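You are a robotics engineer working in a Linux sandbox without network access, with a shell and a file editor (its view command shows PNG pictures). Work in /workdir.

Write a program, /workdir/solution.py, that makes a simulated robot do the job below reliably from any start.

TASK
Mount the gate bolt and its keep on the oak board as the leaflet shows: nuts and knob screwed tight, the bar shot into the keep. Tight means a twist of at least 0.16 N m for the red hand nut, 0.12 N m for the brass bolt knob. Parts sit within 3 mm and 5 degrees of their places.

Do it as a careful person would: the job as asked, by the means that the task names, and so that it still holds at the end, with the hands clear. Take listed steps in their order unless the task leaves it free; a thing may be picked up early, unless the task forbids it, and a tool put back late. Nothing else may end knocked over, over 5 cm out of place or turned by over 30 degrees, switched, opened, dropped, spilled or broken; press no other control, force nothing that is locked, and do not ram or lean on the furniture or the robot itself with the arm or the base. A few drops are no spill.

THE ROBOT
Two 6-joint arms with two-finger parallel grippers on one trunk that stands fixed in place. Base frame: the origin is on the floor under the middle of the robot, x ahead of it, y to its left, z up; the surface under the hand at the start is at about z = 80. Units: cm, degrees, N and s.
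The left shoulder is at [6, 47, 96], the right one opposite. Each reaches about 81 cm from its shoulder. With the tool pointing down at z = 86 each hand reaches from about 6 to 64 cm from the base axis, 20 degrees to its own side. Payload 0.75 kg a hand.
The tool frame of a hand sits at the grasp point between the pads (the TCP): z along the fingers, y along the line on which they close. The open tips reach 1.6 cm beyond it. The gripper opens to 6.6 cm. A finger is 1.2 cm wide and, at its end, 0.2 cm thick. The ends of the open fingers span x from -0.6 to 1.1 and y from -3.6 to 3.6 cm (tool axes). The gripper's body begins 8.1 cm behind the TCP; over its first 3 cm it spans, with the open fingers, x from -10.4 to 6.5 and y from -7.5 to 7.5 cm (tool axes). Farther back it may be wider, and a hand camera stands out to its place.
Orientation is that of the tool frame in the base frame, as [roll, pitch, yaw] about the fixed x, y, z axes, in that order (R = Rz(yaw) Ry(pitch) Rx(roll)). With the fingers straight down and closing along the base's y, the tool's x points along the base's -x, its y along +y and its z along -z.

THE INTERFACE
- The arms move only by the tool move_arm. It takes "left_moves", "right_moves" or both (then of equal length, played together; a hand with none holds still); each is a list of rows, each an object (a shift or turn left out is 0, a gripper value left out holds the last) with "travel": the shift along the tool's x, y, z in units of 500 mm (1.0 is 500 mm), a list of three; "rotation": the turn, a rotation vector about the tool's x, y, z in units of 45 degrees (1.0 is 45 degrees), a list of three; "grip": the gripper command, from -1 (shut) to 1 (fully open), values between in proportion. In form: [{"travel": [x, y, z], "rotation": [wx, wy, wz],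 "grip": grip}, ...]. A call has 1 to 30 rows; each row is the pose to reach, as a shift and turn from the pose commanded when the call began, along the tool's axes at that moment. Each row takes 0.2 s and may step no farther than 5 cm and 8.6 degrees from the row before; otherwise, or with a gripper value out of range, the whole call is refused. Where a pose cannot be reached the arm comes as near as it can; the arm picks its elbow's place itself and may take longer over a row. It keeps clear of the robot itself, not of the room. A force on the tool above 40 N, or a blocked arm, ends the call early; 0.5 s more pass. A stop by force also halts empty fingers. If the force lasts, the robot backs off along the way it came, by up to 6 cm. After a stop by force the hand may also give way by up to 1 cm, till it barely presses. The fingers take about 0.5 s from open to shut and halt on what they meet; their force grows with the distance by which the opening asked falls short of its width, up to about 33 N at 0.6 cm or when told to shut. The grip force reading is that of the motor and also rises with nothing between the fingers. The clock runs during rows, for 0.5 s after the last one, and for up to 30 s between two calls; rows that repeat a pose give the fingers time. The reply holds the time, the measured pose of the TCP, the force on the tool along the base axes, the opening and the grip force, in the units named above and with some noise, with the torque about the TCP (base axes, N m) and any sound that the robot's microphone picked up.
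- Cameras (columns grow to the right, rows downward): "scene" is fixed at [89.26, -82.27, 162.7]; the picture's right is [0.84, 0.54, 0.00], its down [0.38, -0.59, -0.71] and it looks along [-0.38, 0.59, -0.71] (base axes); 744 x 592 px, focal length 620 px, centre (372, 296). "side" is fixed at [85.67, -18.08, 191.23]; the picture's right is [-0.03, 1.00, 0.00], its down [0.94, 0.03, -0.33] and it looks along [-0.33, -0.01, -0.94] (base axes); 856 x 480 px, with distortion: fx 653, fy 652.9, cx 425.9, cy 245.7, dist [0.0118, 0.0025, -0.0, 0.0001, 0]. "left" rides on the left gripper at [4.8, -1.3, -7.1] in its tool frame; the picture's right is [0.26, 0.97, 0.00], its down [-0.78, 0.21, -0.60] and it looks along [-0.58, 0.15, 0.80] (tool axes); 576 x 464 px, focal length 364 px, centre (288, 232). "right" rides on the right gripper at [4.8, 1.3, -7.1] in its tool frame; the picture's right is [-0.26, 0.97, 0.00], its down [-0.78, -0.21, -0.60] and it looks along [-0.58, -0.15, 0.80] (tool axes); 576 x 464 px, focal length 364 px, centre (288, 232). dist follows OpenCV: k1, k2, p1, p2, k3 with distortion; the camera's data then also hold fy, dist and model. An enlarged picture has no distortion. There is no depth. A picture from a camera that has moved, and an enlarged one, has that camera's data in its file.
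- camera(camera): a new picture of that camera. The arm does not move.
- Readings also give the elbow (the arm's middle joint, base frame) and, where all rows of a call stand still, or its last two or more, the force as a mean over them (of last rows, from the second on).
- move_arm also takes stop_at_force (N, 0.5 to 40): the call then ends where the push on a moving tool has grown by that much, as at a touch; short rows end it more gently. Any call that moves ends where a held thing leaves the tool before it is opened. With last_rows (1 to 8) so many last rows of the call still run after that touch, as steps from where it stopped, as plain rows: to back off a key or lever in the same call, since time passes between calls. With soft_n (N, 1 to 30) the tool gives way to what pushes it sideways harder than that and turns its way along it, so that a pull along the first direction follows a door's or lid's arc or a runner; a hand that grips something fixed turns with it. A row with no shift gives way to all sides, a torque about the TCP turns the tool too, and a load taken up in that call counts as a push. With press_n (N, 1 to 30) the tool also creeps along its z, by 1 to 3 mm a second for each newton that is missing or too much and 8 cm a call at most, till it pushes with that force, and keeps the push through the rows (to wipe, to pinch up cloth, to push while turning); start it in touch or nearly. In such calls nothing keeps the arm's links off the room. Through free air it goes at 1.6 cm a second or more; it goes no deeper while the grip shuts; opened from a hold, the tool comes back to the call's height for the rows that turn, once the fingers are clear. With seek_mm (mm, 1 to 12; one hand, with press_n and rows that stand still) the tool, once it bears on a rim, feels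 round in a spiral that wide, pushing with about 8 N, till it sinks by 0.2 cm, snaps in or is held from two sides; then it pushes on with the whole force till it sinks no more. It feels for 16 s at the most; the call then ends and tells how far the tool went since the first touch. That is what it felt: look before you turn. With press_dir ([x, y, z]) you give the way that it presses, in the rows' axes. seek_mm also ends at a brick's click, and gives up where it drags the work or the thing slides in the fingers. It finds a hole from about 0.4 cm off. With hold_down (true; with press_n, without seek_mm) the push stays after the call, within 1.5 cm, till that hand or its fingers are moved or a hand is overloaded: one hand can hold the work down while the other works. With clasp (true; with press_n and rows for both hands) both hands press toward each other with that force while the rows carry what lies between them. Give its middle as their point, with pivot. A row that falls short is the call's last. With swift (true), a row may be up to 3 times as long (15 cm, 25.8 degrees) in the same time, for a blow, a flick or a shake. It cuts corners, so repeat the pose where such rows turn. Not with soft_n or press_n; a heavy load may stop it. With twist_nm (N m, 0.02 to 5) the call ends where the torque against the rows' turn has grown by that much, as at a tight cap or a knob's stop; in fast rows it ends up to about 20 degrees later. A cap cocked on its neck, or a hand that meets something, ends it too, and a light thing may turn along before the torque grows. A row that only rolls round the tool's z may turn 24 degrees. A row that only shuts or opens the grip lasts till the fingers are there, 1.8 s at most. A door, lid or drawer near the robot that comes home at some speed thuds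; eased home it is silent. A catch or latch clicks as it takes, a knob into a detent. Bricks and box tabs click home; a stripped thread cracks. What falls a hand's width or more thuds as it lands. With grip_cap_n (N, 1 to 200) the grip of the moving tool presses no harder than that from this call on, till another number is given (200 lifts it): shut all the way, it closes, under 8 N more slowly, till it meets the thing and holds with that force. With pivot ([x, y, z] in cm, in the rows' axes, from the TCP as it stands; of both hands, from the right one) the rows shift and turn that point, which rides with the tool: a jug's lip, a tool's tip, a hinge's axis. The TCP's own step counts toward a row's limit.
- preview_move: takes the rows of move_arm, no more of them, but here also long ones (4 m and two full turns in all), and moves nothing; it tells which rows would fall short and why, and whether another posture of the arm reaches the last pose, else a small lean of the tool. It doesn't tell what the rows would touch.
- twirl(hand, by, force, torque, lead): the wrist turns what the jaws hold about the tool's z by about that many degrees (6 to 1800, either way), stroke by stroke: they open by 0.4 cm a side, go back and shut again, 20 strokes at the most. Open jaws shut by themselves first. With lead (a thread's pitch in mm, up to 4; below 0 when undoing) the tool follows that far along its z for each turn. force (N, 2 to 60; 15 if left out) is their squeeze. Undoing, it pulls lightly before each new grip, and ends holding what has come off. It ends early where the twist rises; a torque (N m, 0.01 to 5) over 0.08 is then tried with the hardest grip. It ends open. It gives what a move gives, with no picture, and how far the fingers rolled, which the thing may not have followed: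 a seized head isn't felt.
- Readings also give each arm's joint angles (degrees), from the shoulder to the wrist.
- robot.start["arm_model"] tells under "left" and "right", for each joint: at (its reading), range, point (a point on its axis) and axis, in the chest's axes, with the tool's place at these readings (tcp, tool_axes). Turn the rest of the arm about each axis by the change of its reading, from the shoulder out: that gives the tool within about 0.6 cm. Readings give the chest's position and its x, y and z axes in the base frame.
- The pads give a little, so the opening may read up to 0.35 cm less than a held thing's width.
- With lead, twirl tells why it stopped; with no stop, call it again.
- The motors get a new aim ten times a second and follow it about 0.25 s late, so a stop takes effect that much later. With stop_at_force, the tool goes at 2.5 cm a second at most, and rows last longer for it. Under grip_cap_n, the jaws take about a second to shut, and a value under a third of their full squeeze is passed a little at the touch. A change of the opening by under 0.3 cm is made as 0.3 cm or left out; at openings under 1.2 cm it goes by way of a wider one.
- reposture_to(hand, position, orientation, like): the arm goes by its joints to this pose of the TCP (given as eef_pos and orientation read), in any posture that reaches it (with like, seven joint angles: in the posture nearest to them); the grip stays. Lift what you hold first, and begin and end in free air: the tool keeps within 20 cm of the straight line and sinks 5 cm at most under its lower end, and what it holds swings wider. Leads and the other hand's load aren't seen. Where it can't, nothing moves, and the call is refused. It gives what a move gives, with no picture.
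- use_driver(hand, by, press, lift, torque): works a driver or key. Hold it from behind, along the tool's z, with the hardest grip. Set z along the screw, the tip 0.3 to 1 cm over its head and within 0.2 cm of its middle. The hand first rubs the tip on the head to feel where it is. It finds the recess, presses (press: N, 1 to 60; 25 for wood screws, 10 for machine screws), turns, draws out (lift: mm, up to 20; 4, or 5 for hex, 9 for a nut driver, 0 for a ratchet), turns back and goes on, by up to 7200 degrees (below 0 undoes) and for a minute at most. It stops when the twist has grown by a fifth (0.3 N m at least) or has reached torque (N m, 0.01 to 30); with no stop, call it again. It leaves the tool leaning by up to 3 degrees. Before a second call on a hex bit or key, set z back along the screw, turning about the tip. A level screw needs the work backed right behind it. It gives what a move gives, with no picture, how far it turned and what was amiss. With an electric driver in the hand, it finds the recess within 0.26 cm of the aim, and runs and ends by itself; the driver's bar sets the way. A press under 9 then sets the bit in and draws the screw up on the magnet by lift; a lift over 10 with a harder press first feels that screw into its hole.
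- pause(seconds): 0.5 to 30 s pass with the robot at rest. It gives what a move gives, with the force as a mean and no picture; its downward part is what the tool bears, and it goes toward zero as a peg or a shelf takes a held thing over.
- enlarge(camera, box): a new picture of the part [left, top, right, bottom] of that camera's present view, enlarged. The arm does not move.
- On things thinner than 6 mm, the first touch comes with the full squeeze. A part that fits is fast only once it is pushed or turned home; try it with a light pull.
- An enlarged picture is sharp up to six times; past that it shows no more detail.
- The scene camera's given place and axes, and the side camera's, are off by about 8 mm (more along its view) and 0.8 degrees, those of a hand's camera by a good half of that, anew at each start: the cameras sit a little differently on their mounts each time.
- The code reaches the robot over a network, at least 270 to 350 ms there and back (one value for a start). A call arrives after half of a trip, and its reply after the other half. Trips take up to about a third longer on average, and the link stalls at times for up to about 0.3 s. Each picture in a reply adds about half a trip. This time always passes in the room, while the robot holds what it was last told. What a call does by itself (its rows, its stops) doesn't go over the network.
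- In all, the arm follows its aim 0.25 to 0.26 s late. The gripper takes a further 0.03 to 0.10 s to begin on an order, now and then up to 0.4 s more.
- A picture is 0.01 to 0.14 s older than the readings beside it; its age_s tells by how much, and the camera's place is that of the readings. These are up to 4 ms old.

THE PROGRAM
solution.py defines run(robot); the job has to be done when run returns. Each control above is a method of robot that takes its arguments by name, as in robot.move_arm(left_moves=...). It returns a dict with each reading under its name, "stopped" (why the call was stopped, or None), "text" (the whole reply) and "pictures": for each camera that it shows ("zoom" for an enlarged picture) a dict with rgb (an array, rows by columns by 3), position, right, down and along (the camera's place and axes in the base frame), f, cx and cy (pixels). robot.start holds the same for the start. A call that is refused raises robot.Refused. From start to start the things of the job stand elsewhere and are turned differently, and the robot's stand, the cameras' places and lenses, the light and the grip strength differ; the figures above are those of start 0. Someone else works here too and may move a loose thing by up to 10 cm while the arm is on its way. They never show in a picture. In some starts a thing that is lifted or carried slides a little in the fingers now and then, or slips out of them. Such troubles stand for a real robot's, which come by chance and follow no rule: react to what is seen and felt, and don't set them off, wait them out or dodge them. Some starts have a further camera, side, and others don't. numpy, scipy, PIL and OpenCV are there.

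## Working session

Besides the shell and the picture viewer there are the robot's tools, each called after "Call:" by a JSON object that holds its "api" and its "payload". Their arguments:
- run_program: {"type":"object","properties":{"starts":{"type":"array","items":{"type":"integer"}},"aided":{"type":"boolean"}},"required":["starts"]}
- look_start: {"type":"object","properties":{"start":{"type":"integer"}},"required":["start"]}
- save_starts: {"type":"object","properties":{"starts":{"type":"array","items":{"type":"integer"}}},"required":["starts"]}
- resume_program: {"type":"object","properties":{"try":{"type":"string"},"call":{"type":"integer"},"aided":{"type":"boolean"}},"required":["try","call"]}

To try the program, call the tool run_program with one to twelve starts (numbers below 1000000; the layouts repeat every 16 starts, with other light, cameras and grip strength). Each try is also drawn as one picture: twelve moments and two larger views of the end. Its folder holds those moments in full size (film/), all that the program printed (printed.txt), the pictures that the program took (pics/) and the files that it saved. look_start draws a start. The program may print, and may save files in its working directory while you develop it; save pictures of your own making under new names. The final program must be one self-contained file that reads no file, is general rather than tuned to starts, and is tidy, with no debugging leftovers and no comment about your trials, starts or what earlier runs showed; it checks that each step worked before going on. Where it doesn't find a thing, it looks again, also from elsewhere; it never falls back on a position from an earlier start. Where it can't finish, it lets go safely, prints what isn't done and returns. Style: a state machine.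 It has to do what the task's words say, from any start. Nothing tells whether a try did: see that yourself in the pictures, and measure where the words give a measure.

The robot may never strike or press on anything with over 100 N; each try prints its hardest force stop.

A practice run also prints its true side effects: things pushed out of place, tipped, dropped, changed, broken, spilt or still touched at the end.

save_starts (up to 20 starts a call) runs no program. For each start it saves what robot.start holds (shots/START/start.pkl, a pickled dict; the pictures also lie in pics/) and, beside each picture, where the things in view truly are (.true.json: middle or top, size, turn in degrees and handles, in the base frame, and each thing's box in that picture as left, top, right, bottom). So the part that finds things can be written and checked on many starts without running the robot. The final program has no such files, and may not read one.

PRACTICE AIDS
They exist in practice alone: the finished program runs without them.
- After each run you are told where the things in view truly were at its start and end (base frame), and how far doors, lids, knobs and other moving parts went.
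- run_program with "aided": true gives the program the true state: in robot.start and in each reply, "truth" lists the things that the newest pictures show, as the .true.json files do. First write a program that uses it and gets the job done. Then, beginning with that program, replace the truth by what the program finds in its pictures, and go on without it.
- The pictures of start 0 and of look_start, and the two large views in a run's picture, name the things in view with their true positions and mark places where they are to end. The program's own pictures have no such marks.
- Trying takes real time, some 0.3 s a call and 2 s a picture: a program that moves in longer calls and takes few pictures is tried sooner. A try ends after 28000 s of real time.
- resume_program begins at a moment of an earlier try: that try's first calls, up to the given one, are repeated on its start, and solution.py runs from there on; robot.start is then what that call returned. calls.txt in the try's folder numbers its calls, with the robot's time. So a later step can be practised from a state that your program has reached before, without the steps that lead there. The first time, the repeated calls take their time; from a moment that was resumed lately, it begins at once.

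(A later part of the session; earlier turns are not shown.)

```bash
cd /workdir; cat dev/src/50_find.py dev/src/40_calib.py
```

```text
# ---------------------------------------------------------------- finding things

def box(lo, hi, T=np.eye(4)):
    """A box as the pose of its middle and its half sizes."""
    return T @ shift(np.add(lo, hi) / 2), np.subtract(hi, lo) / 2


def rod(radius, lo, hi):
    return box((-radius, -radius, lo), (radius, radius, hi))


BOX_CORNERS = np.array(list(itertools.product((-1, 1), repeat=3)))
ROD_CORNERS = np.array([rot(yaw * Z) @ [1.03, 0, z] for yaw in range(0, 360, 30) for z in (-1, 1)])


def corners(boxes, T=np.eye(4), signs=BOX_CORNERS):
    return np.vstack([apply(T @ middle, signs * half) for middle, half in boxes])


def fitting_boxes(half, guides):
    return [box((-half, -2.9, 0), (half, 2.9, SHEET))] + [
        box((x - 1, -GUIDE_OUT, 0), (x + 1, GUIDE_OUT, GUIDE_TOP)) for x in guides]


@dataclass(eq=False)
class Kind:
    """What a thing looks like, and how it is searched for."""
    name: str
    shape: Shape
    boxes: list
    colour: str
    rests: list  # the poses in which it may lie on a level, the usual one first
    height: float  # at which its outline is seen from above
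    yaws: range
    scale: float  # of the search, in points a cm
    sigma: tuple
    sure: float  # the share of its edges that has to be found
    weight: float = 0.0
    detailed: Shape = None  # its shape once it is known which way up it is

    def __post_init__(self):
        self.detailed = self.detailed or self.shape


ABOUT = [np.eye(4), turn(180 * Z)]
OAK = Kind("oak board", oak_board(), [box((-10.5, -5, -OAK_TOP), (10.5, 5, 0))], "pale",
           [shift(0, 0, OAK_TOP) @ T for T in ABOUT], OAK_TOP, range(0, 180, 4), 3, (1, 1, 0.3, 0.3, 0.3, 3), 0.5)
TRAY = Kind("parts board", parts_board(),
            [box((-16.5, -8.5, -0.9), (16.5, 8.5, 0))] + [box(*stand) for stand in TRAY_STANDS], "pale",
            [shift(0, 0, 0.9) @ T for T in ABOUT], 0.9, range(0, 180, 3), 2, (1, 1, 0.01, 0.01, 0.01, 3), 0.45)
LEAFLET = Kind("leaflet", leaflet(),
               [box((-21, 0, 0), (21, 0.4, LEAFLET_PANEL), pose(LEAFLET_SLOPE, (0, -9.65, 0))),
                box((-21, -9.65, 0), (21, 9.65, 0.3))], "bright",
               [np.eye(4)], 0.2, range(-120, -59, 4), 1.5, (3, 3, 0.1, 0.2, 0.2, 4), 0.55)
PLATE = Kind("bolt plate", fitting(6.5, (-5, 5), ((-1, 2), (1, -2))), fitting_boxes(6.5, (-5, 5)), "black",
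             [shift(0, 0, 1.1), shift(0, 0, 0.2)], 1.5, range(0, 180, 6), 4, (1, 1, 1, 9, 9, 4), 0.62, 2.1)
KEEP = Kind("keep", fitting(1.5, (0,), ((0, 2), (0, -2))), fitting_boxes(1.5, (0,)), "black",
            [shift(0, 0, 0.9), shift(0, 0, 0.1)], 1.3, range(0, 180, 10), 5, (1, 1, 1, 12, 12, 6), 0.62, 0.6)
BAR = Kind("bar", steel_bar(False), [box((-8.5, -0.65, -0.65), (8.5, 0.65, 0.65))], "bright",
           [shift(0, 0, 0.8), shift(0, 0, 1.9)], 1.8, range(0, 180, 3), 5, (1, 1, 1, 0.1, 6, 3), 0.62, 2.2,
           steel_bar(True))
NUT = Kind("nut", hand_nut(), [rod(0.65, 0, 1.8), rod(1.19, 1.8, 2.8)], "red",
           [shift(0, 0, 0.4), shift(0, 0, 3.2) @ turn(180 * X)]
           + [turn(yaw * Z) @ shift(-1.7, 0, 1.0) @ turn(73 * Y) for yaw in range(0, 360, 45)],
           2.4, range(1), 5, (1, 1, 1, 5, 0.2, 0.01), 0.6)
KNOB = Kind("knob", knob(), [rod(0.3, 0, 0.7), rod(0.55, 0.7, 3.2), rod(1.25, 3.2, 4.65)], "brass",
            [shift(-3, 0, 1.3) @ turn(90 * Y), shift(-3, 0, 0.7) @ turn(76 * Y)], 1.3, range(0, 360, 10), 6,
            (0.6, 1, 1, 6, 2, 0.01), 0.42, 0.7)


@dataclass(eq=False)
class Thing:
    kind: Kind
    T: np.ndarray

    @property
    def corners(self):
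        return corners(self.kind.boxes, self.T)

    @property
    def middle(self):
        return (self.corners.min(0) + self.corners.max(0)) / 2

    @property
    def boxes(self):
        return [(self.T @ middle, half) for middle, half in self.kind.boxes]


def edge_field(image):
    """Edges as vectors of twice their angle, so that it doesn't count which side is the brighter one."""
    g = cv2.Sobel(image, -1, 1, 0) + 1j * cv2.Sobel(image, -1, 0, 1)
    return (g * g).reshape(*image.shape[:2], -1).sum(2)


def colour_map(view, colour):
    """How well each pixel of a picture matches a named colour; light is judged against the wood in it."""
    if not view.colours:
        R, G, B = np.moveaxis(cv2.GaussianBlur(view.rgb.astype("f4"), (0, 0), 0.7), 2, 0)
        warm, red = (R - B) / (R + B + 20), ramp((R - G) / (R + G + 20), 0.22, 0.32) * ramp(B / (G + 1), 0.6, 0.8)
        light, grey = G / np.median(np.r_[G[warm > 0.25], 150]), ramp(np.abs(warm), 0.2, 0.1)
        golden = cv2.erode(ramp(warm, 0.12, 0.22) * ramp(G / (R + 1), 0.55, 0.65), np.ones((3, 3)))
        glinting = ramp(np.sqrt(np.abs(edge_field(np.log(G + 40)))), 0.2, 0.9)
        maps = dict(black=grey * ramp(light, 1.1, 0.7), bright=grey * ramp(light, 0.55, 0.8), red=red,
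                    pale=ramp(warm, 0.12, 0.18) * ramp(warm, 0.4, 0.32), brass=golden * glinting,
                    table=ramp(warm, 0.2, 0.3) * (1 - red))
        view.colours = {name: (255 * value).astype("u1") for name, value in maps.items()}
    return view.colours[colour]


def plan_view(views, colour, grid):
    """The colour and the edges of all pictures on one level grid; steep, near pictures count most."""
    total, shade, edges = np.full(grid.shape[:2], 1e-3), 0, 0
    for view in views:
        uv = np.clip(view.project(grid), -5, 5000).astype("f4")
        height = view.T[2, 3] - grid[0, 0, 2]
        weight = (height / np.linalg.norm(grid - view.T[:3, 3], axis=2)) ** 8 * (30 / height) ** 2
        weight *= cv2.erode(view.shows(grid).astype("u1"), np.ones((3, 3)))
        field = edge_field(np.log(view.sample(uv) + 60))
        total, edges = total + weight, edges + weight * field / (np.abs(field) + 0.6)
        shade = shade + weight * cv2.remap(colour_map(view, colour), uv, None, cv2.INTER_LINEAR) / 255
    return (shade / total).astype("f4"), edges / total


def footprint(boxes, T, scale, margin=1.5):
    """The boxes at that pose as seen from above: a square mask round the origin."""
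    half = int((np.linalg.norm(corners(boxes, T)[:, :2], axis=1).max() + margin) * scale)
    mask = np.zeros((2 * half + 1,) * 2, "u1")
    for part in boxes:
        outline = corners([part], T)[:, :2] * scale + half
        cv2.fillConvexPoly(mask, cv2.convexHull((16 * outline).astype("i4")), 255, cv2.LINE_AA, 4)
    return cv2.erode(mask, np.ones((2, 2))).astype("f4") / 255


def under(boxes, grid, margin):
    """Which points of a level grid lie under or over these boxes."""
    mask = np.zeros(grid.shape[:2], "u1")
    scale = 1 / (grid[0, 1, 0] - grid[0, 0, 0])
    for middle, half in boxes:
        outline = (corners([(middle, half + margin)])[:, :2] - grid[0, 0, :2]) * scale
        cv2.fillConvexPoly(mask, cv2.convexHull((16 * outline).astype("i4")), 1, shift=4)
    return mask > 0


def likely_places(kind, views, region, level, count, taken=()):
    """Where a thing's outline best matches the view from above: poses on that level, with their scores."""
    grid = level_grid(*region, level + kind.height, kind.scale)
    shade, edges = plan_view(views, kind.colour, grid)
    scores = []
    for yaw in kind.yaws:
        body = footprint(kind.boxes, turn(yaw * Z) @ kind.rests[0], kind.scale)
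        rim = cv2.dilate(body, np.ones((2 * int(max(2, kind.scale)) + 1,) * 2)) - body
        outline = edge_field(cv2.GaussianBlur(body, (0, 0), 0.6))
        outline /= np.abs(outline).sum()
        layers = (shade, body / body.sum() - 0.7 * rim / rim.sum()), (edges.real, outline.real), (
            edges.imag, outline.imag)
        scores.append(sum(cv2.filter2D(image.astype("f4"), -1, pattern, borderType=cv2.BORDER_CONSTANT)
                          for image, pattern in layers))
    score, best = np.max(scores, 0), np.argmax(scores, 0)
    score[under(taken, grid, 0.1)] = -1
    places = []
    for _ in range(count):
        at = np.unravel_index(score.argmax(), score.shape)
        if score[at] > 0.3:
            places.append((pose(rot(kind.yaws[best[at]] * Z), (*grid[at][:2], level)), score[at]))
        score[np.linalg.norm(grid - grid[at], axis=2) < 2.0] = -1
    return places


def examine(kind, T, views, shape=None):
    """Fits a thing to the pictures that show it best; its share is judged in each of them by itself."""
    P = corners(kind.boxes, T)
    worth = [view.shows(P).mean() ** 2 * view.f / np.linalg.norm(P.mean(0) - view.T[:3, 3]) ** 2 for view in views]
    sights = [(shape or kind.shape, views[i]) for i in np.argsort(worth)[::-1][:4] if worth[i] > 0.2 * max(worth)]
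    T, _ = fit(sights, T, kind.sigma, np.array([1.0, 0.7, 0.5, 0.35, 0.25]) * kind.sigma[1])
    shares = [fit([sight], T, np.minimum(kind.sigma, [0.2] * 3 + [1] * 3), (0.3, 0.2))[1] for sight in sights]
    return T, np.mean(shares or [0])


def identify(kind, poses, views):
    """The best fit from these starting poses; the first of them has the benefit of the doubt."""
    tries = [examine(kind, T, views) for T in poses]
    return tries[np.argmax([share - 0.03 * bool(i) for i, (_, share) in enumerate(tries)])]


def search(kind, views, region, level, taken=(), count=3):
    """The likeliest pose of a thing in a region, and the share of its edges that the pictures show."""
    found = []
    for place, score in likely_places(kind, views, region, level, count, taken):
        T, share = identify(kind, [place @ rest for rest in kind.rests], views)
        if share > kind.sure:
            found.append((score + share, T, share))
    return max(found, key=lambda f: f[0])[1:] if found else (None, 0.0)


UNSEEN = 0.15


def hole_depth(bar, views):
    """How much darker than the rest the middle of the bar's z face is; UNSEEN if no picture shows it."""
    line = apply(bar, np.c_[np.linspace(-2, 2, 41), np.zeros(41), np.full(41, 0.65)])
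    dips, weights = [UNSEEN], [1.0]
    for view in views:
        to_eye = view.T[:3, 3] - line[20]
        size = unit(to_eye) @ bar[:3, 2] * view.f / np.linalg.norm(to_eye)
        if size > 3 and view.shows(line[10:31]).all():
            own, _ = fit([(BAR.shape, view)], bar, (0.01, 0.3, 0.3, 0.1, 1, 1), (0.4, 0.25))
            light = view.sample(view.project(apply(own @ inv(bar), line))[None])[0, :, 1]
            dips.append(1 - (light[13:28].min() + 10) / (np.percentile(light, 40) + 10))
            weights.append(min(size, 12) ** 2 / 9)
    return np.average(dips, weights=weights)


def hole_up(bar, views):
    """The bar's pose, rolled so that its z comes out of the face with the hole."""
    return max((bar @ turn(90 * quarter * X) for quarter in range(4)), key=lambda T: hole_depth(T, views))


class Bench:
    """What is known about the things on the table."""

    def __init__(self):
        self.oak = self.tray = self.leaflet = None
        self.loose, self.mounted = [], {}  # mounted: name -> Thing with its pose on the oak board
        self.grid = level_grid((14, -50), (70, 54), TABLE, 2)
        self.table, self.front = np.zeros(self.grid.shape[:2], bool), 14.0

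    def on_oak(self, name):
        return Thing(self.mounted[name].kind, self.oak.T @ self.mounted[name].T)

    def things(self, but=None):
        """All things but one, which may also be given by its name on the oak board."""
        free = [thing for thing in (self.oak, self.tray, self.leaflet, *self.loose) if thing and thing is not but]
        return free + [self.on_oak(name) for name in self.mounted if name != but]

    def boxes(self, but=None):
        return [part for thing in self.things(but) for part in thing.boxes]

    def ground(self, but=None):
        """For each point of the grid, how high over the table a part would rest; where none may, far higher."""
        height = np.where(self.table | under([] if but is None else but.boxes, self.grid, 1.5), 0, 9).astype("f4")
        if self.tray:
            height[under(self.tray.boxes[:1], self.grid, 1.0)] = 0
            height[under(self.tray.boxes[:1], self.grid, 0.0)] = 0.9
            height[under(self.tray.boxes[1:], self.grid, 0.1)] = 1.75
        for thing in self.things(but):
            if thing is not self.tray:
                height[under(thing.boxes, self.grid, 1.3)] = 9
        height[self.grid[..., 0] < self.front + 2] = 9
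        return height

    def clutter(self):
        """Boxes round what else stands on the table, of which nothing is known but that it isn't wood."""
        strange = ~self.table & ~under(self.boxes(), self.grid, 2.5) & (self.grid[..., 0] > self.front + 2)
        outlines, _ = cv2.findContours(strange.astype("u1"), cv2.RETR_EXTERNAL, cv2.CHAIN_APPROX_SIMPLE)
        rectangles = [cv2.minAreaRect(outline) for outline in outlines if cv2.contourArea(outline) > 12]
        return [(pose(rot(yaw * Z), self.grid[0, 0] + [x / 2, y / 2, 0]), np.array([a / 4, b / 4, 3.5]))
                for (x, y), (a, b), yaw in rectangles]

    def assembly(self, but=None, marks=None):
        """The shape of the oak board with what is mounted on it; one part may be left in only to hide the rest."""
        parts = {name: (thing.kind.detailed, thing.T) for name, thing in self.mounted.items()}
        screens = [parts.pop(but)] if but in parts else []
        return Group([(OAK.shape, np.eye(4)), *parts.values()], screens, marks)

    def refit(self, name, views, sigma, spans):
        """Measures anew where on the oak board a mounted part is; returns the share of its edges that were found."""
        part = self.mounted[name]
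        screens = [(shape, inv(part.T) @ T) for shape, T in self.assembly(name).members]
        sights = [(Group([(part.kind.detailed, np.eye(4))], screens), view) for view in views]
        T, share = fit(sights, self.oak.T @ part.T, sigma, spans)
        if share > 0.8 * part.kind.sure:
            part.T = inv(self.oak.T) @ T
        return share

    def survey(self, views, wanted):
        """Finds the boards, the leaflet and the loose parts of the wanted kinds; returns what it missed."""
        wood = plan_view(views, "table", self.grid)[0] > 0.6
        self.front = self.grid[0, np.argmax(wood[40:-40].mean(0) > 0.5), 0]
        self.table = cv2.morphologyEx(wood.astype("u1"), cv2.MORPH_CLOSE, np.ones((2, 2))) > 0
        region = (self.front - 3, -50), (70, 54)
        T = self.find_oak(views, region)
        if T is None:
            return [OAK]
        self.oak = Thing(OAK, T)
        T, _ = search(TRAY, views, region, TABLE)
        self.tray = self.tray if T is None else Thing(TRAY, T)
        T, _ = search(LEAFLET, views, ((self.front - 1, -90), (75, 90)), TABLE, count=4)
        self.leaflet = self.leaflet if T is None else Thing(LEAFLET, T)
        self.loose, missed = [], []
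        for kind in wanted:
            thing = self.find(kind, views, region)
            if thing:
                self.loose.append(thing)
            else:
                missed.append(kind)
        return missed

    def find_oak(self, views, region):
        """The oak board's pose: by its own outline, by the plate on it, or where it was last seen."""
        poses = [place @ rest for place, _ in likely_places(OAK, views, region, TABLE, 3) for rest in OAK.rests]
        if PLATE.name in self.mounted:
            poses += [place @ spin @ shift(-PLATE_X, 0, 0) for spin in ABOUT
                      for place, _ in likely_places(PLATE, views, region, TABLE + OAK_TOP, 1)]
        finds = [examine(OAK, T, views, self.assembly()) for T in poses]
        if self.oak:
            T, share = examine(OAK, self.oak.T, views, self.assembly())
            finds.append((T, share + 0.12 * (np.linalg.norm(difference(T, self.oak.T)[:2]) < 1)))
        T, share = surest(finds)
        return T if share > OAK.sure else None

    def find(self, kind, views, region, but=None):
        """A loose part that is not yet known: on the table, or else on the oak board."""
        known = [thing for thing in self.things(but) if thing.kind not in (OAK, TRAY, LEAFLET)]
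        taken = [part for thing in known if thing.kind.colour == kind.colour for part in thing.boxes]
        beside = self.oak.boxes + (self.leaflet.boxes if self.leaflet else [])
        T, _ = search(kind, views, region, TABLE, taken + beside, 2 if kind is NUT else 4)
        if T is None:
            near = self.oak.corners[:, :2]
            T, _ = search(kind, views, (near.min(0) - 4, near.max(0) + 4), TABLE + OAK_TOP, taken)
        if T is None:
            return None
        return Thing(kind, hole_up(T, views) if kind is BAR else levelled(kind, T))


# ---------------------------------------------------------------- calibration

def measure_mount(arm):
    """Finds where the camera sits on the hand, from the fingers at three openings."""
    sights = []
    for opening in (4.2, 2.2, arm.WIDEST):
        arm.jaws(opening)
        view = arm.look()
        view.T, view.covered[:] = arm.mount, False
        sights.append((fingers(arm.width), view))
    spans = (1.2, 0.8, 0.5, 0.3, 0.15, 0.1)
    T, share = surest(fit(sights, shift(arm.mount[:3, 2] * d), [0.8] * 3 + [0.6] * 3, spans, np.eye(4))
                      for d in (0, -1, 1))
    if share > 0.5:
        arm.mount = inv(T) @ arm.mount
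    return share > 0.5


def level_grid(low, high, z, scale):
    x, y = np.meshgrid(np.arange(low[0], high[0], 1 / scale), np.arange(low[1], high[1], 1 / scale))
    return np.stack([x, y, np.full_like(x, z)], -1)


def from_above(view, grid):
    """The picture laid onto a grid of points, and which of them it shows."""
    uv = np.clip(view.project(grid), -5, 5000).astype("f4")
    return cv2.remap(view.rgb, uv, None, cv2.INTER_CUBIC, borderMode=cv2.BORDER_REPLICATE), view.shows(grid)


def table_matches(views):
    """Spots on the table seen in two pictures: the two pictures' numbers and the two rays."""
    low, scale = np.array([15, -50]), 10
    grid, sift, found = level_grid(low, (80, 60), TABLE, scale), cv2.SIFT_create(contrastThreshold=0.01), []
    for view in views:
        image, shown = from_above(view, grid)
        wooden = shown & (image[..., 0].astype(int) - image[..., 2] > 50) & (view.depth(grid) < 50)
        spots, codes = sift.detectAndCompute(image[..., 1].copy(), cv2.erode(wooden.astype("u1"), np.ones((9, 9))))
        xy = np.array([spot.pt for spot in spots]).reshape(-1, 2) / scale + low
        rays = (np.c_[xy, np.full(len(xy), TABLE)] - view.T[:3, 3]) @ view.T[:3, :3]
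        found.append((xy, rays / rays[:, 2:], codes))
    matches = []
    for i, j in itertools.combinations(range(len(views)), 2):
        (xy1, rays1, codes1), (xy2, rays2, codes2) = found[i], found[j]
        if min(len(xy1), len(xy2)) < 10:
            continue
        pairs = [(m.queryIdx, m.trainIdx) for m, second in cv2.BFMatcher().knnMatch(codes1, codes2, k=2)
                 if m.distance < 0.85 * second.distance and np.linalg.norm(xy1[m.queryIdx] - xy2[m.trainIdx]) < 8]
        if len(pairs) >= 10:
            a, b = np.array(pairs).T
            agree = np.flatnonzero(cv2.findHomography(xy1[a], xy2[b], cv2.RANSAC, 0.12)[1])
            if len(agree) >= 10:
                matches += [(i, j, *rays1[a[k]], *rays2[b[k]]) for k in agree[::1 + len(agree) // 30]]
    return np.array(matches).reshape(-1, 8)


def measure_joints(arms, views):
    """Finds the joints' offsets that bring all pictures of the table into agreement."""
    matches = table_matches(views)
    first, second = matches[:, :2].T.astype(int)
    sigma = np.r_[np.tile([0.7, 1.0, 1.0, 2.5, 2.5, 2.0], len(arms)),
                  np.tile([0.1, 0.15, 0.15, 0.3, 0.3, 0.3], len(views))]

    def cameras(x):
        offsets, play = np.split(x.reshape(-1, 6), [len(arms)])
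        return np.array([view.arm.chain.forward(view.read + offsets[arms.index(view.arm)] + extra) @ view.arm.mount
                         for view, extra in zip(views, play)])

    def misfit(x):
        C = cameras(x)
        d = np.einsum("nij,nj->ni", C[first, :3, :3], matches[:, 2:5])
        P = C[first, :3, 3] + d * ((TABLE - C[first, 2, 3]) / d[:, 2])[:, None]
        Q = np.einsum("nji,nj->ni", C[second, :3, :3], P - C[second, :3, 3])
        return ((Q[:, :2] / Q[:, 2:] - matches[:, 5:7]) * views[0].f).ravel()

    x = np.zeros(len(sigma))
    for tolerance in (30, 10, 4, 2, 1, 1):
        r = misfit(x)
        J = np.stack([(misfit(x + 1e-3 * e) - r) / 1e-3 for e in np.eye(len(x))], 1)
        w = 1 / (1 + (r / tolerance) ** 2)
        x -= np.linalg.solve(J.T @ (J * w[:, None]) + np.diag(sigma ** -2), J.T @ (w * r) + x / sigma ** 2)
    for arm, offsets in zip(arms, x.reshape(-1, 6)):
        arm.offsets = offsets.copy()
    for view, T in zip(views, cameras(x)):
        view.T = T
    good = np.abs(misfit(x)).reshape(-1, 2).max(1) < 1.5
    return [sum(views[i].arm is arm or views[j].arm is arm for i, j in zip(first[good], second[good]))
            for arm in arms]
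```

```bash
cd /workdir; cat dev/src/10_geo.py dev/src/20_shape.py
```

```text
import functools
import itertools
from dataclasses import dataclass, replace
from enum import Enum, auto

import cv2
import numpy as np
from scipy.spatial.transform import Rotation

TABLE = 80.0
X, Y, Z = np.eye(3)


# ---------------------------------------------------------------- poses and pictures (cm, degrees)

def rot(vector):
    return cv2.Rodrigues(np.radians(np.asarray(vector, float)))[0]


def rotvec(R):
    return np.degrees(Rotation.from_matrix(R).as_rotvec())


def unit(v):
    return v / (np.linalg.norm(v, axis=-1, keepdims=True) + 1e-12)


def angle(a, b):
    return np.degrees(np.arccos(np.clip(unit(a) @ unit(b), -1, 1)))


def angle_about(axis, a, b):
    return np.degrees(np.arctan2(axis @ np.cross(a, b), a @ b - (a @ axis) * (b @ axis)))


def swing(a, b):
    """The least turn that takes the direction a to b."""
    axis = np.cross(a, b)
    return rot(unit(axis if np.linalg.norm(axis) > 1e-6 else np.cross(a, [0.6, 0.8, 0.01])) * angle(a, b))


def wrapped(degrees):
    return (degrees + 180) % 360 - 180


def ramp(x, low, high):
    return np.clip((x - low) / (high - low), 0, 1)


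def pose(R=None, p=(0, 0, 0)):
    T = np.eye(4)
    if R is not None:
        T[:3, :3] = R
    T[:3, 3] = p
    return T


def shift(*p):
    return pose(None, np.ravel(p))


def turn(vector):
    return pose(rot(vector))


def inv(T):
    return pose(T[:3, :3].T, -T[:3, :3].T @ T[:3, 3])


def apply(T, P):
    return np.asarray(P, float) @ T[:3, :3].T + T[:3, 3]


def nudged(T, x):
    return T @ pose(rot(x[3:]), x[:3])


def difference(A, B):
    """The shift and the turn from pose B to pose A, along the base axes."""
    return np.r_[A[:3, 3] - B[:3, 3], rotvec(A[:3, :3] @ B[:3, :3].T)]


def between(A, B, t):
    d = difference(B, A) * t
    return pose(rot(d[3:]) @ A[:3, :3], A[:3, 3] + d[:3])


def squared_up(columns):
    u, _, v = np.linalg.svd(np.stack(columns, 1))
    return u @ v


DOWN = turn(180 * Y)


def pointing_down(p, yaw=0.0):
    """A tool pose with the fingers down; at yaw 0 the hand's camera looks away from the robot."""
    return pose(rot(yaw * Z), p) @ DOWN


class View:
    """A picture and the pose of the camera that took it."""

    def __init__(self, picture):
        self.rgb = picture["rgb"]
        self.given = pose(squared_up([picture[k] for k in ("right", "down", "along")]), picture["position"])
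        self.T = self.given
        self.f, self.c = picture["f"], np.array([picture["cx"], picture["cy"]]) - 0.5
        self.size = np.array(self.rgb.shape[1::-1])
        self.covered = np.zeros(self.rgb.shape[:2], bool)
        self.colours = {}

    def sample(self, uv, blur=0.7):
        """The picture's colours at a grid of points, blurred by that many pixels."""
        low = np.clip(uv.min((0, 1)) - 3 * blur - 2, 0, self.size - 2).astype(int)
        high = np.clip(uv.max((0, 1)) + 3 * blur + 3, low + 2, self.size).astype(int)
        patch = cv2.GaussianBlur(self.rgb[low[1]:high[1], low[0]:high[0]].astype("f4"), (0, 0), blur)
        return cv2.remap(patch, (uv - low).astype("f4"), None, cv2.INTER_LINEAR, borderMode=cv2.BORDER_REPLICATE)

    def depth(self, P):
        return (np.asarray(P, float) - self.T[:3, 3]) @ self.T[:3, 2]

    def project(self, P):
        Q = (np.asarray(P, float) - self.T[:3, 3]) @ self.T[:3, :3]
        return Q[..., :2] / np.maximum(Q[..., 2:], 1e-3) * self.f + self.c

    def shows(self, P):
        uv = self.project(P)
        ij = np.clip(np.round(uv), 0, self.size - 1).astype(int)
        within = (self.depth(P) > 2) & (uv > 2).all(-1) & (uv < self.size - 3).all(-1)
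        return within & ~self.covered[ij[..., 1], ij[..., 0]]

    def rays(self, uv):
        xy = (np.asarray(uv, float) - self.c) / self.f
        return np.concatenate([xy, np.ones_like(xy[..., :1])], -1) @ self.T[:3, :3].T

    def on_level(self, uv, z):
        d = self.rays(uv)
        return self.T[:3, 3] + d * ((z - self.T[2, 3]) / np.minimum(d[..., 2:], -1e-3))

    def cover(self, P, margin=0):
        """Marks the hull of these points as hiding what lies behind it."""
        P = np.asarray(P, float)
        uv = self.project(P[self.depth(P) > 0.5])
        if len(uv) > 2:
            mask = np.zeros(self.covered.shape, "u1")
            hull = cv2.convexHull(np.clip(uv, -20000, 20000).astype("i4"))
            cv2.fillConvexPoly(mask, hull, 1)
            if margin >= 1:
                cv2.polylines(mask, [hull], True, 1, int(2 * margin))
            self.covered |= mask > 0


# ---------------------------------------------------------------- shapes, and fitting them to pictures

# A material is told from its surroundings by one mix of R, G and B that is higher inside it.
ANY, BLACK, RED, STEEL, SHADE = range(5)
SIGHT_LINE = np.r_[0.1:1:0.1, 1:4.5:0.2][:, None]
MIX = np.array([[0, 0, 0], [-1, 0, 0.6], [1, -2, 1], [-0.35, 0, 1], [-0.6, -0.3, 0]], float)


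class Shape:
    """The edges of a rigid thing, with enough of its volume to tell which of them a camera sees."""

    def __init__(self, step):
        self.step, self.rows, self.limbs, self.boxes, self.rounds = step, [], [], [], []

    def edge(self, a, b, n1, n2, kind=ANY, smooth=False, weight=1.0, face=False):
        a, b = np.array(a, float), np.array(b, float)
        length = np.linalg.norm(b - a)
        count = max(1, round(length / self.step))
        weight *= min(1.0, length / self.step)
        for t in (np.arange(count) + 0.5) / count:
            self.rows.append([*(a + t * (b - a)), *((b - a) / length), *n1, *n2, kind, smooth, weight, face])

    def prism(self, outline, lo, hi, kind, axes=(0, 1, 2), weights=(1.0, 1.0), face=False):
        """An anticlockwise outline in the first two axes, drawn out along the third."""
        A = np.eye(3)[list(axes)]
        pts = np.array(outline, float) @ A[:2]
        sides = unit(np.roll(pts, -1, 0) - pts)
        normals = np.cross(sides, A[2])
        for i, a in enumerate(pts):
            b = pts[(i + 1) % len(pts)]
            if weights[0]:
                self.edge(a + lo * A[2], b + lo * A[2], -A[2], normals[i], kind, weight=weights[0])
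            self.edge(a + hi * A[2], b + hi * A[2], A[2], normals[i], kind, weight=weights[1], face=face)
            if weights[0]:
                smooth = normals[i] @ normals[i - 1] > 0.5
                self.edge(a + lo * A[2], a + hi * A[2], normals[i - 1], normals[i], kind, smooth, weights[0])

    def ring(self, centre, r, n1, n2, kind, weight=1.0, count=None, face=False, smooth=False):
        """A circle about z; the normals of the faces that meet in it are given as (outward, up)."""
        count = count or max(12, round(2 * np.pi * r / self.step))
        for t in np.arange(count) * 2 * np.pi / count:
            out, up = np.array([np.cos(t), np.sin(t), 0]), np.array([0, 0, 1.0])
            self.rows.append([*(centre + r * out), -out[1], out[0], 0, *(n1[0] * out + n1[1] * up),
                              *(n2[0] * out + n2[1] * up), kind, smooth, weight, face])

    def lathe(self, xy, profile, kind, weight=1.0, foot=1.0):
        """A turned body; the profile lists (radius, height) from the bottom up."""
        pts = np.array(profile, float)
        sides = unit(np.diff(pts, axis=0))
        normals = np.vstack([[0, -1], sides[:, ::-1] * [1, -1], [0, 1]])
        for i, (r, z) in enumerate(pts):
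            if i or foot:
                self.ring(np.array([*xy, z]), r, normals[i], normals[i + 1], kind, weight * (1 if i else foot),
                          smooth=normals[i] @ normals[i + 1] > 0.9)
        for a, b, n in zip(pts, pts[1:], normals[1:]):
            if b[1] > a[1]:
                self.limbs.append((np.array([*xy, 0.0]), a, b, n, kind, weight))
        self.rounds.append((np.array(xy, float), pts))

    def solid(self, lo, hi):
        self.boxes.append((np.array(lo, float), np.array(hi, float)))

    def inside(self, P, margin=0.03):
        hit = np.zeros(P.shape[:-1], bool)
        for lo, hi in self.boxes:
            hit |= ((P > lo + margin) & (P < hi - margin)).all(-1)
        for xy, pts in self.rounds:
            r = np.interp(P[..., 2], pts[:, 1], pts[:, 0], left=0, right=0)
            hit |= np.hypot(P[..., 0] - xy[0], P[..., 1] - xy[1]) < r - margin
        return hit

    def seen(self, eye):
        """Points of the edges seen from eye: place, tangent, outward direction, material and weight."""
        rows = [np.asarray(self.rows)]
        self.rows = rows[0]
        for origin, a, b, n, kind, weight in self.limbs:
            d = eye - origin
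            reach = (a[0] * n[0] - (d[2] - a[1]) * n[1]) / (n[0] * max(np.hypot(*d[:2]), 1e-6))
            if abs(reach) < 1:
                count = max(1, round(np.linalg.norm(b - a) / min(self.step, 0.2)))
                for t in np.arctan2(d[1], d[0]) + np.arccos(reach) * np.array([1, -1]):
                    B = np.array([[np.cos(t), np.sin(t), 0], [0, 0, 1]])
                    normal, look = n @ B, 0.01 * unit(d - a @ B)
                    rows.append([[*(origin + (a + s * (b - a)) @ B), *(unit(b - a) @ B), *(normal + look),
                                  *(normal - look), kind, 1, weight, 0] for s in (np.arange(count) + 0.5) / count])
        rows = np.vstack(rows)
        to_eye = unit(eye - rows[:, :3])
        f1, f2 = (rows[:, 6:9] * to_eye).sum(1) > 0, (rows[:, 9:12] * to_eye).sum(1) > 0
        keep = (f1 ^ f2) | (f1 & f2 & (rows[:, 13] == 0))
        rows, to_eye, crease, f1 = rows[keep], to_eye[keep], (f1 & f2)[keep], f1[keep]
        line = to_eye[:, None] * SIGHT_LINE
        keep = ~self.inside(rows[:, None, :3] + line).any(1)
        face = (rows[:, 15] > 0) & f1
        inner = ~face & (crease | self.inside(rows[:, None, :3] - line).any(1))
        out = np.where(face[:, None], rows[:, 9:12] - rows[:, 6:9] * (rows[:, 6:9] * rows[:, 9:12]).sum(1)[:, None],
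                       rows[:, 6:9] + rows[:, 9:12])
        kind = np.where(inner, ANY, rows[:, 12]).astype(int)
        weight = rows[:, 14] * np.where(inner, 0.4, 1.0)
        return rows[keep, :3], rows[keep, 3:6], out[keep], kind[keep], weight[keep]


class Group:
    """Shapes at given poses that are fitted as one. Screens are further shapes that only hide them;
    if marks are given, only the edges close to these points count."""

    def __init__(self, members, screens=(), marks=None):
        self.members, self.screens, self.marks = list(members), list(screens), marks

    def seen(self, eye):
        found = []
        for i, (shape, T) in enumerate(self.members):
            P, D, out, kind, weight = shape.seen(apply(inv(T), eye))
            P, free = apply(T, P), np.ones(len(P), bool)
            if self.marks is not None:
                free = np.linalg.norm(P[:, None] - self.marks, axis=2).min(1) < 0.9
            line = P[:, None] + unit(eye - P)[:, None] * SIGHT_LINE
            for other, place in self.members[:i] + self.members[i + 1:] + self.screens:
                free &= ~other.inside(apply(inv(place), line)).any(1)
            found.append([a[free] for a in (P, D @ T[:3, :3].T, out @ T[:3, :3].T, kind, weight)])
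        return [np.concatenate(a) for a in zip(*found)]


def rounded(a, b, r):
    turn = np.radians([0, 30, 60, 90])
    return [((a - r) * sx + r * np.cos(t + k * np.pi / 2), (b - r) * sy + r * np.sin(t + k * np.pi / 2))
            for k, (sx, sy) in enumerate([(1, 1), (-1, 1), (-1, -1), (1, -1)]) for t in turn]


SHEET, GUIDE_TOP, GUIDE_OUT, GUIDE_IN, HOLE_Y, HOLE_R = 0.3, 2.0, 0.97, 0.73, 2.0, 0.36


def fitting(half, guides, holes):
    """The bolt plate or the keep: a sheet with holes, under square guides that run along x."""
    s = Shape(0.25)
    s.prism(rounded(half, 2.9, 0.4), 0, SHEET, BLACK, weights=(0.7, 1.0))
    s.solid([-half + 0.05, -2.85, 0], [half - 0.05, 2.85, SHEET])
    o, i, top, roof = GUIDE_OUT, GUIDE_IN, GUIDE_TOP, GUIDE_TOP - GUIDE_OUT + GUIDE_IN
    arch = [(i, SHEET), (o, SHEET), (o, top - 0.2), (o - 0.06, top - 0.06), (o - 0.2, top), (0.2 - o, top),
            (0.06 - o, top - 0.06), (-o, top - 0.2), (-o, SHEET), (-i, SHEET), (-i, roof), (i, roof)]
    for x in guides:
        s.prism(arch, x - 1, x + 1, BLACK, axes=(1, 2, 0))
        s.solid([x - 1, 0.05 - o, roof], [x + 1, o - 0.05, top])
        s.solid([x - 1, i, 0], [x + 1, o, top - 0.1])
        s.solid([x - 1, -o, 0], [x + 1, -i, top - 0.1])
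    for x, y in holes:
        s.ring(np.array([x, y, SHEET]), HOLE_R, (0, 1), (-1, 0), ANY, 1.2)
    return s


OAK_TOP, STUD_TOP, PLATE_X, KEEP_X = 3.5, 1.3, -2.15, 6.7
STUDS = [(PLATE_X - 1, 2), (PLATE_X + 1, -2), (KEEP_X, -2)]
TRAY_STANDS = [((x - a, y - b, 0), (x + a, y + b, 0.85)) for x, y, a, b in (
    (-12, -4.8, 0.35, 1.5), (-2, -4.8, 0.35, 1.5), (-13, 3.1, 0.35, 2.6), (-5, 3.1, 0.35, 2.6), (6.9, -3.3, 1.7, 1.5),
    (2.5, 5, 0.25, 0.25), (8.25, 5, 0.25, 0.25), (14, 5, 0.25, 0.25))]
LEAFLET_PANEL, LEAFLET_SLOPE = 30.0, rot(-28 * X)


def stud(s, xy, top=STUD_TOP, weight=2.0):
    s.lathe(xy, [(0.3, 0), (0.3, top - 0.12), (0.2, top)], STEEL, weight, foot=0.3)


def oak_board():
    s = Shape(0.4)
    for a, b in ((-10.5, 4.55), (5.05, 10.5)):
        s.solid([a, -5, -OAK_TOP], [b, 5, 0])
        for y in (-5, 5):
            s.edge((a, y, 0), (b, y, 0), (0, 0, 1), (0, y / 5, 0))
    for x, side, kind in ((-10.5, -1, ANY), (10.5, 1, ANY), (4.55, 1, ANY), (5.05, -1, ANY)):
        s.edge((x, -5, 0), (x, 5, 0), (0, 0, 1), (side, 0, 0), kind)
    for xy in STUDS:
        stud(s, xy)
    stud(s, (KEEP_X, 2), 1.0)
    return s


def hand_nut():
    s = Shape(0.15)
    s.lathe((0, 0), [(0.65, 0), (0.65, 1.8), (1.19, 1.8), (1.19, 2.8)], RED, foot=0.7)
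    s.ring(np.array([0, 0, 2.8]), 0.32, (0, 1), (-1, 0), ANY)
    return s


def knob():
    s = Shape(0.15)
    s.lathe((0, 0), [(0.2, 0), (0.3, 0.12), (0.3, 0.7), (0.55, 0.7), (0.55, 3.0), (1.25, 3.4), (1.25, 4.3),
                     (1.05, 4.58), (0.6, 4.75), (0.05, 4.8)], ANY)
    return s


def steel_bar(hole):
    s = Shape(0.3)
    h = 0.65
    for k in range(4):
        R = rot([90 * k, 0, 0])
        up, side = R @ [0, 0, 1.0], R @ [0, 1.0, 0]
        s.edge(R @ [-8.2, h, h], R @ [8.2, h, h], up, side, ANY)
        for e in (-1, 1):
            slope = unit(up * 0.3 + [0.15 * e, 0, 0])
            s.edge(R @ [8.5 * e, -0.5, 0.5], R @ [8.5 * e, 0.5, 0.5], slope, (e, 0, 0), ANY, weight=3)
    if hole:
        s.ring(h * Z, 0.32, (0, 1), (-1, 0), ANY, 4.0, count=16)
    s.solid([-8.4, -h, -h], [8.4, h, h])
    return s


def parts_board():
    s = Shape(0.6)
    s.prism([(16.5, 8.5), (-16.5, 8.5), (-16.5, -8.5), (16.5, -8.5)], -0.9, 0, ANY, weights=(0, 1.0))
    for lo, hi in TRAY_STANDS:
        s.prism([hi[:2], (lo[0], hi[1]), lo[:2], (hi[0], lo[1])], 0, hi[2], ANY, weights=(0, 2.0))
    return s


def leaflet():
    s = Shape(0.8)
    foot, top = np.array([0, -9.65, 0.1]), np.array([0, -9.65, 0]) + LEAFLET_PANEL * LEAFLET_SLOPE[:, 2]
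    front = -LEAFLET_SLOPE[:, 1]
    for side in (-1, 1):
        s.edge(foot + 21 * side * X, top + 21 * side * X, front, side * X)
        s.edge((21 * side, -9.65, 0.2), (21 * side, 9.65, 0.2), Z, side * X)
    s.edge(foot - 21 * X, foot + 21 * X, front, -Z)
    s.edge(top - 21 * X, top + 21 * X, front, Y)
    return s


def candidates(view, uv, normal, kind, span):
    """Looks across each edge point for steps in colour: the best three, as offsets and strengths."""
    step = max(0.5, span / 12)
    s = np.arange(-span - 2 * step, span + 2.01 * step, step)
    along = normal[:, ::-1] * [1, -1]
    grid, side = uv[:, None] + s[:, None] * normal[:, None], along[:, None] * max(1.2, step)
    strips = view.sample(np.hstack([grid - side, grid, grid + side]), max(0.7, 0.7 * step))
    strip = strips.reshape(len(uv), 3, len(s), 3).mean(1)
    change = strip[:, 2:] - strip[:, :-2]
    level = np.sqrt(strip[:, 1:-1].mean(2) + 25)
    plain = np.linalg.norm(change, axis=2) * 0.5
    strength = np.where(kind[:, None] == ANY, plain, -np.einsum("nsc,nc->ns", change, MIX[kind])) / level
    a, b, c = strength[:, :-2], strength[:, 1:-1], strength[:, 2:]
    peak = np.where((b > a) & (b >= c) & (b > 0), b, 0)
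    offset = s[2:-2] + step * 0.5 * (a - c) / np.minimum(a - 2 * b + c, -1e-6)
    best = np.argsort(-peak, axis=1)[:, :3]
    peak, offset = np.take_along_axis(peak, best, 1), np.take_along_axis(offset, best, 1)
    return np.where(peak > 0, offset, 0), peak ** 2 / (peak ** 2 + 0.25) * (peak / (peak[:, :1] + 1e-6)) ** 0.5


def edge_points(shape, T, view):
    P, D, out, kind, weight = shape.seen(apply(inv(T), view.T[:3, 3]))
    W = apply(T, P)
    uv = view.project(W)
    tangent = view.project(W + 0.01 * D @ T[:3, :3].T) - uv
    normal = unit(tangent[:, ::-1] * [1, -1] + 1e-9)
    normal *= np.where((normal * (view.project(W + 0.01 * out @ T[:3, :3].T) - uv)).sum(1) < 0, -1, 1)[:, None]
    depth = view.depth(W)
    weight = weight * np.clip(np.linalg.norm(tangent, axis=1) * depth / view.f / 0.007, 0, 1)
    ok = view.shows(W)
    return P[ok], uv[ok], normal[ok], kind[ok], weight[ok], depth[ok]


NUDGES = [nudged(np.eye(4), 1e-3 * e) for e in np.eye(6)]


def fit(sights, T, sigma, spans, prior=None, frame=np.eye(4)):
    """Moves the pose T until a shape's edges lie on the pictures' edges; sights pairs shapes with views.

    sigma (cm and degrees, at and along a frame in the shape) is how far it may stray from the prior pose,
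    and spans are how far the edges are sought in each round. Returns the pose and the share of edges found.
    """
    prior = T if prior is None else prior
    R, p = frame[:3, :3], frame[:3, 3]
    A = np.block([[R.T, np.radians(np.cross(p, R.T))], [np.zeros((3, 3)), R.T]]) / np.asarray(sigma)[:, None]
    stiff, share = A.T @ A, 0.0
    for span in spans:
        parts = []
        for shape, view in sights:
            P, uv, normal, kind, weight, depth = edge_points(shape, T, view)
            if len(P) < 6:
                continue
            scale = view.f / np.median(depth)
            pixels = max(2.5, span * scale)
            offset, strength = candidates(view, uv, normal, kind, pixels)
            J = np.stack([((view.project(apply(T @ step, P)) - uv) * normal).sum(1) * 1e3 for step in NUDGES], 1)
            noise = np.full(len(P), np.hypot(0.4, 0.012 * scale))
            parts.append((J, offset, strength, weight, np.full(len(P), pixels), noise))
        if not parts:
            return T, 0.0
        J, offset, strength, weight, pixels, noise = (np.concatenate(a) for a in zip(*parts))
        away = inv(T) @ prior
        x0, x = np.r_[away[:3, 3], rotvec(away[:3, :3])], np.zeros(6)
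        for width in (0.7, 0.5, 0.4, 0.3, 0.22, 0.16, 0.16):
            tolerance = np.maximum(width * pixels, 1.3 * noise)
            miss = offset - (J @ x)[:, None]
            like = strength * np.exp(-0.5 * (miss / tolerance[:, None]) ** 2)
            total = like.sum(1) + 1e-9
            w = weight * total / (total + 0.15) / np.maximum(tolerance, noise) ** 2
            H = J.T @ (J * w[:, None]) + stiff
            x = x + np.linalg.solve(H, J.T @ (w * (like * miss).sum(1) / total) + stiff @ (x0 - x))
        T = nudged(T, x)
        near = strength * np.exp(-0.5 * ((offset - (J @ x)[:, None]) / (2.5 * noise[:, None])) ** 2)
        share = near.max(1) @ weight / weight.sum()
    return T, share


def surest(fits):
    return max(fits, key=lambda found: found[1], default=(None, 0.0))


FINGER_TIP = 1.6
PAD = np.array([0.33, 0, FINGER_TIP])  # midway between the fingertips, in the tool's frame


def finger_corners(side, width, length):
    """The four corners of a finger's section at that distance from its tip, in the tool's frame."""
    x0, x1 = -0.163 - 0.367 * length, 0.83 + 0.189 * length
    y0, y1 = width / 2 + 0.1 * length, width / 2 + 0.147 + 0.455 * length
    return np.array([[x, side * y, FINGER_TIP - length] for x, y in ((x0, y0), (x1, y0), (x1, y1), (x0, y1))])


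def fingers(width):
    s = Shape(0.12)
    for side in (-1, 1):
        tip, root = finger_corners(side, width, 0), finger_corners(side, width, 4.0)
        normals = unit(np.cross(np.roll(tip, -1, 0) - tip, tip - root)) * side
        for i in range(4):
            s.edge(tip[i], root[i], normals[i - 1], normals[i], BLACK, weight=0.4)
            s.edge(tip[i], tip[(i + 1) % 4], (0, 0, 1), normals[i], BLACK, weight=2.0)
    return s


@functools.cache
def hand_balls(opening, sign, lengths=(0.45, 1.1, 2, 3.2, 4.5, 6)):
    """The hand's bulk as balls (x, y, z, radius) in the tool's frame."""
    balls = [[*p, 0] for side in (-1, 1) for length in lengths for p in finger_corners(side, opening, length)]
    for side in (-1, 1):
        balls += [[0, side * (opening / 2 + 2.2), -6.5, 2.2], [0, side * 2.8, -9.3, 2.7],
                  [-0.5, side * 5.7, -9.3, 2.2], [0.5, side * 5.7, -9.3, 2.2], [-8.3, side * 0.8, -10.4, 2.9]]
    return np.array(balls + [[-4.5, 0, -11.3, 2.9], [5.5, -1.3 * sign, -7.9, 1.6], [0, 0, -13, 3.7], [0, 0, -17, 3.5]])


def placed(T, balls):
    return np.c_[apply(T, balls[:, :3]), balls[:, 3]]


def apart(a, b):
    """How far each of the balls a is from the nearest of the balls b."""
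    return (np.linalg.norm(a[:, None, :3] - b[:, :3], axis=2) - b[:, 3]).min(1) - a[:, 3]
```

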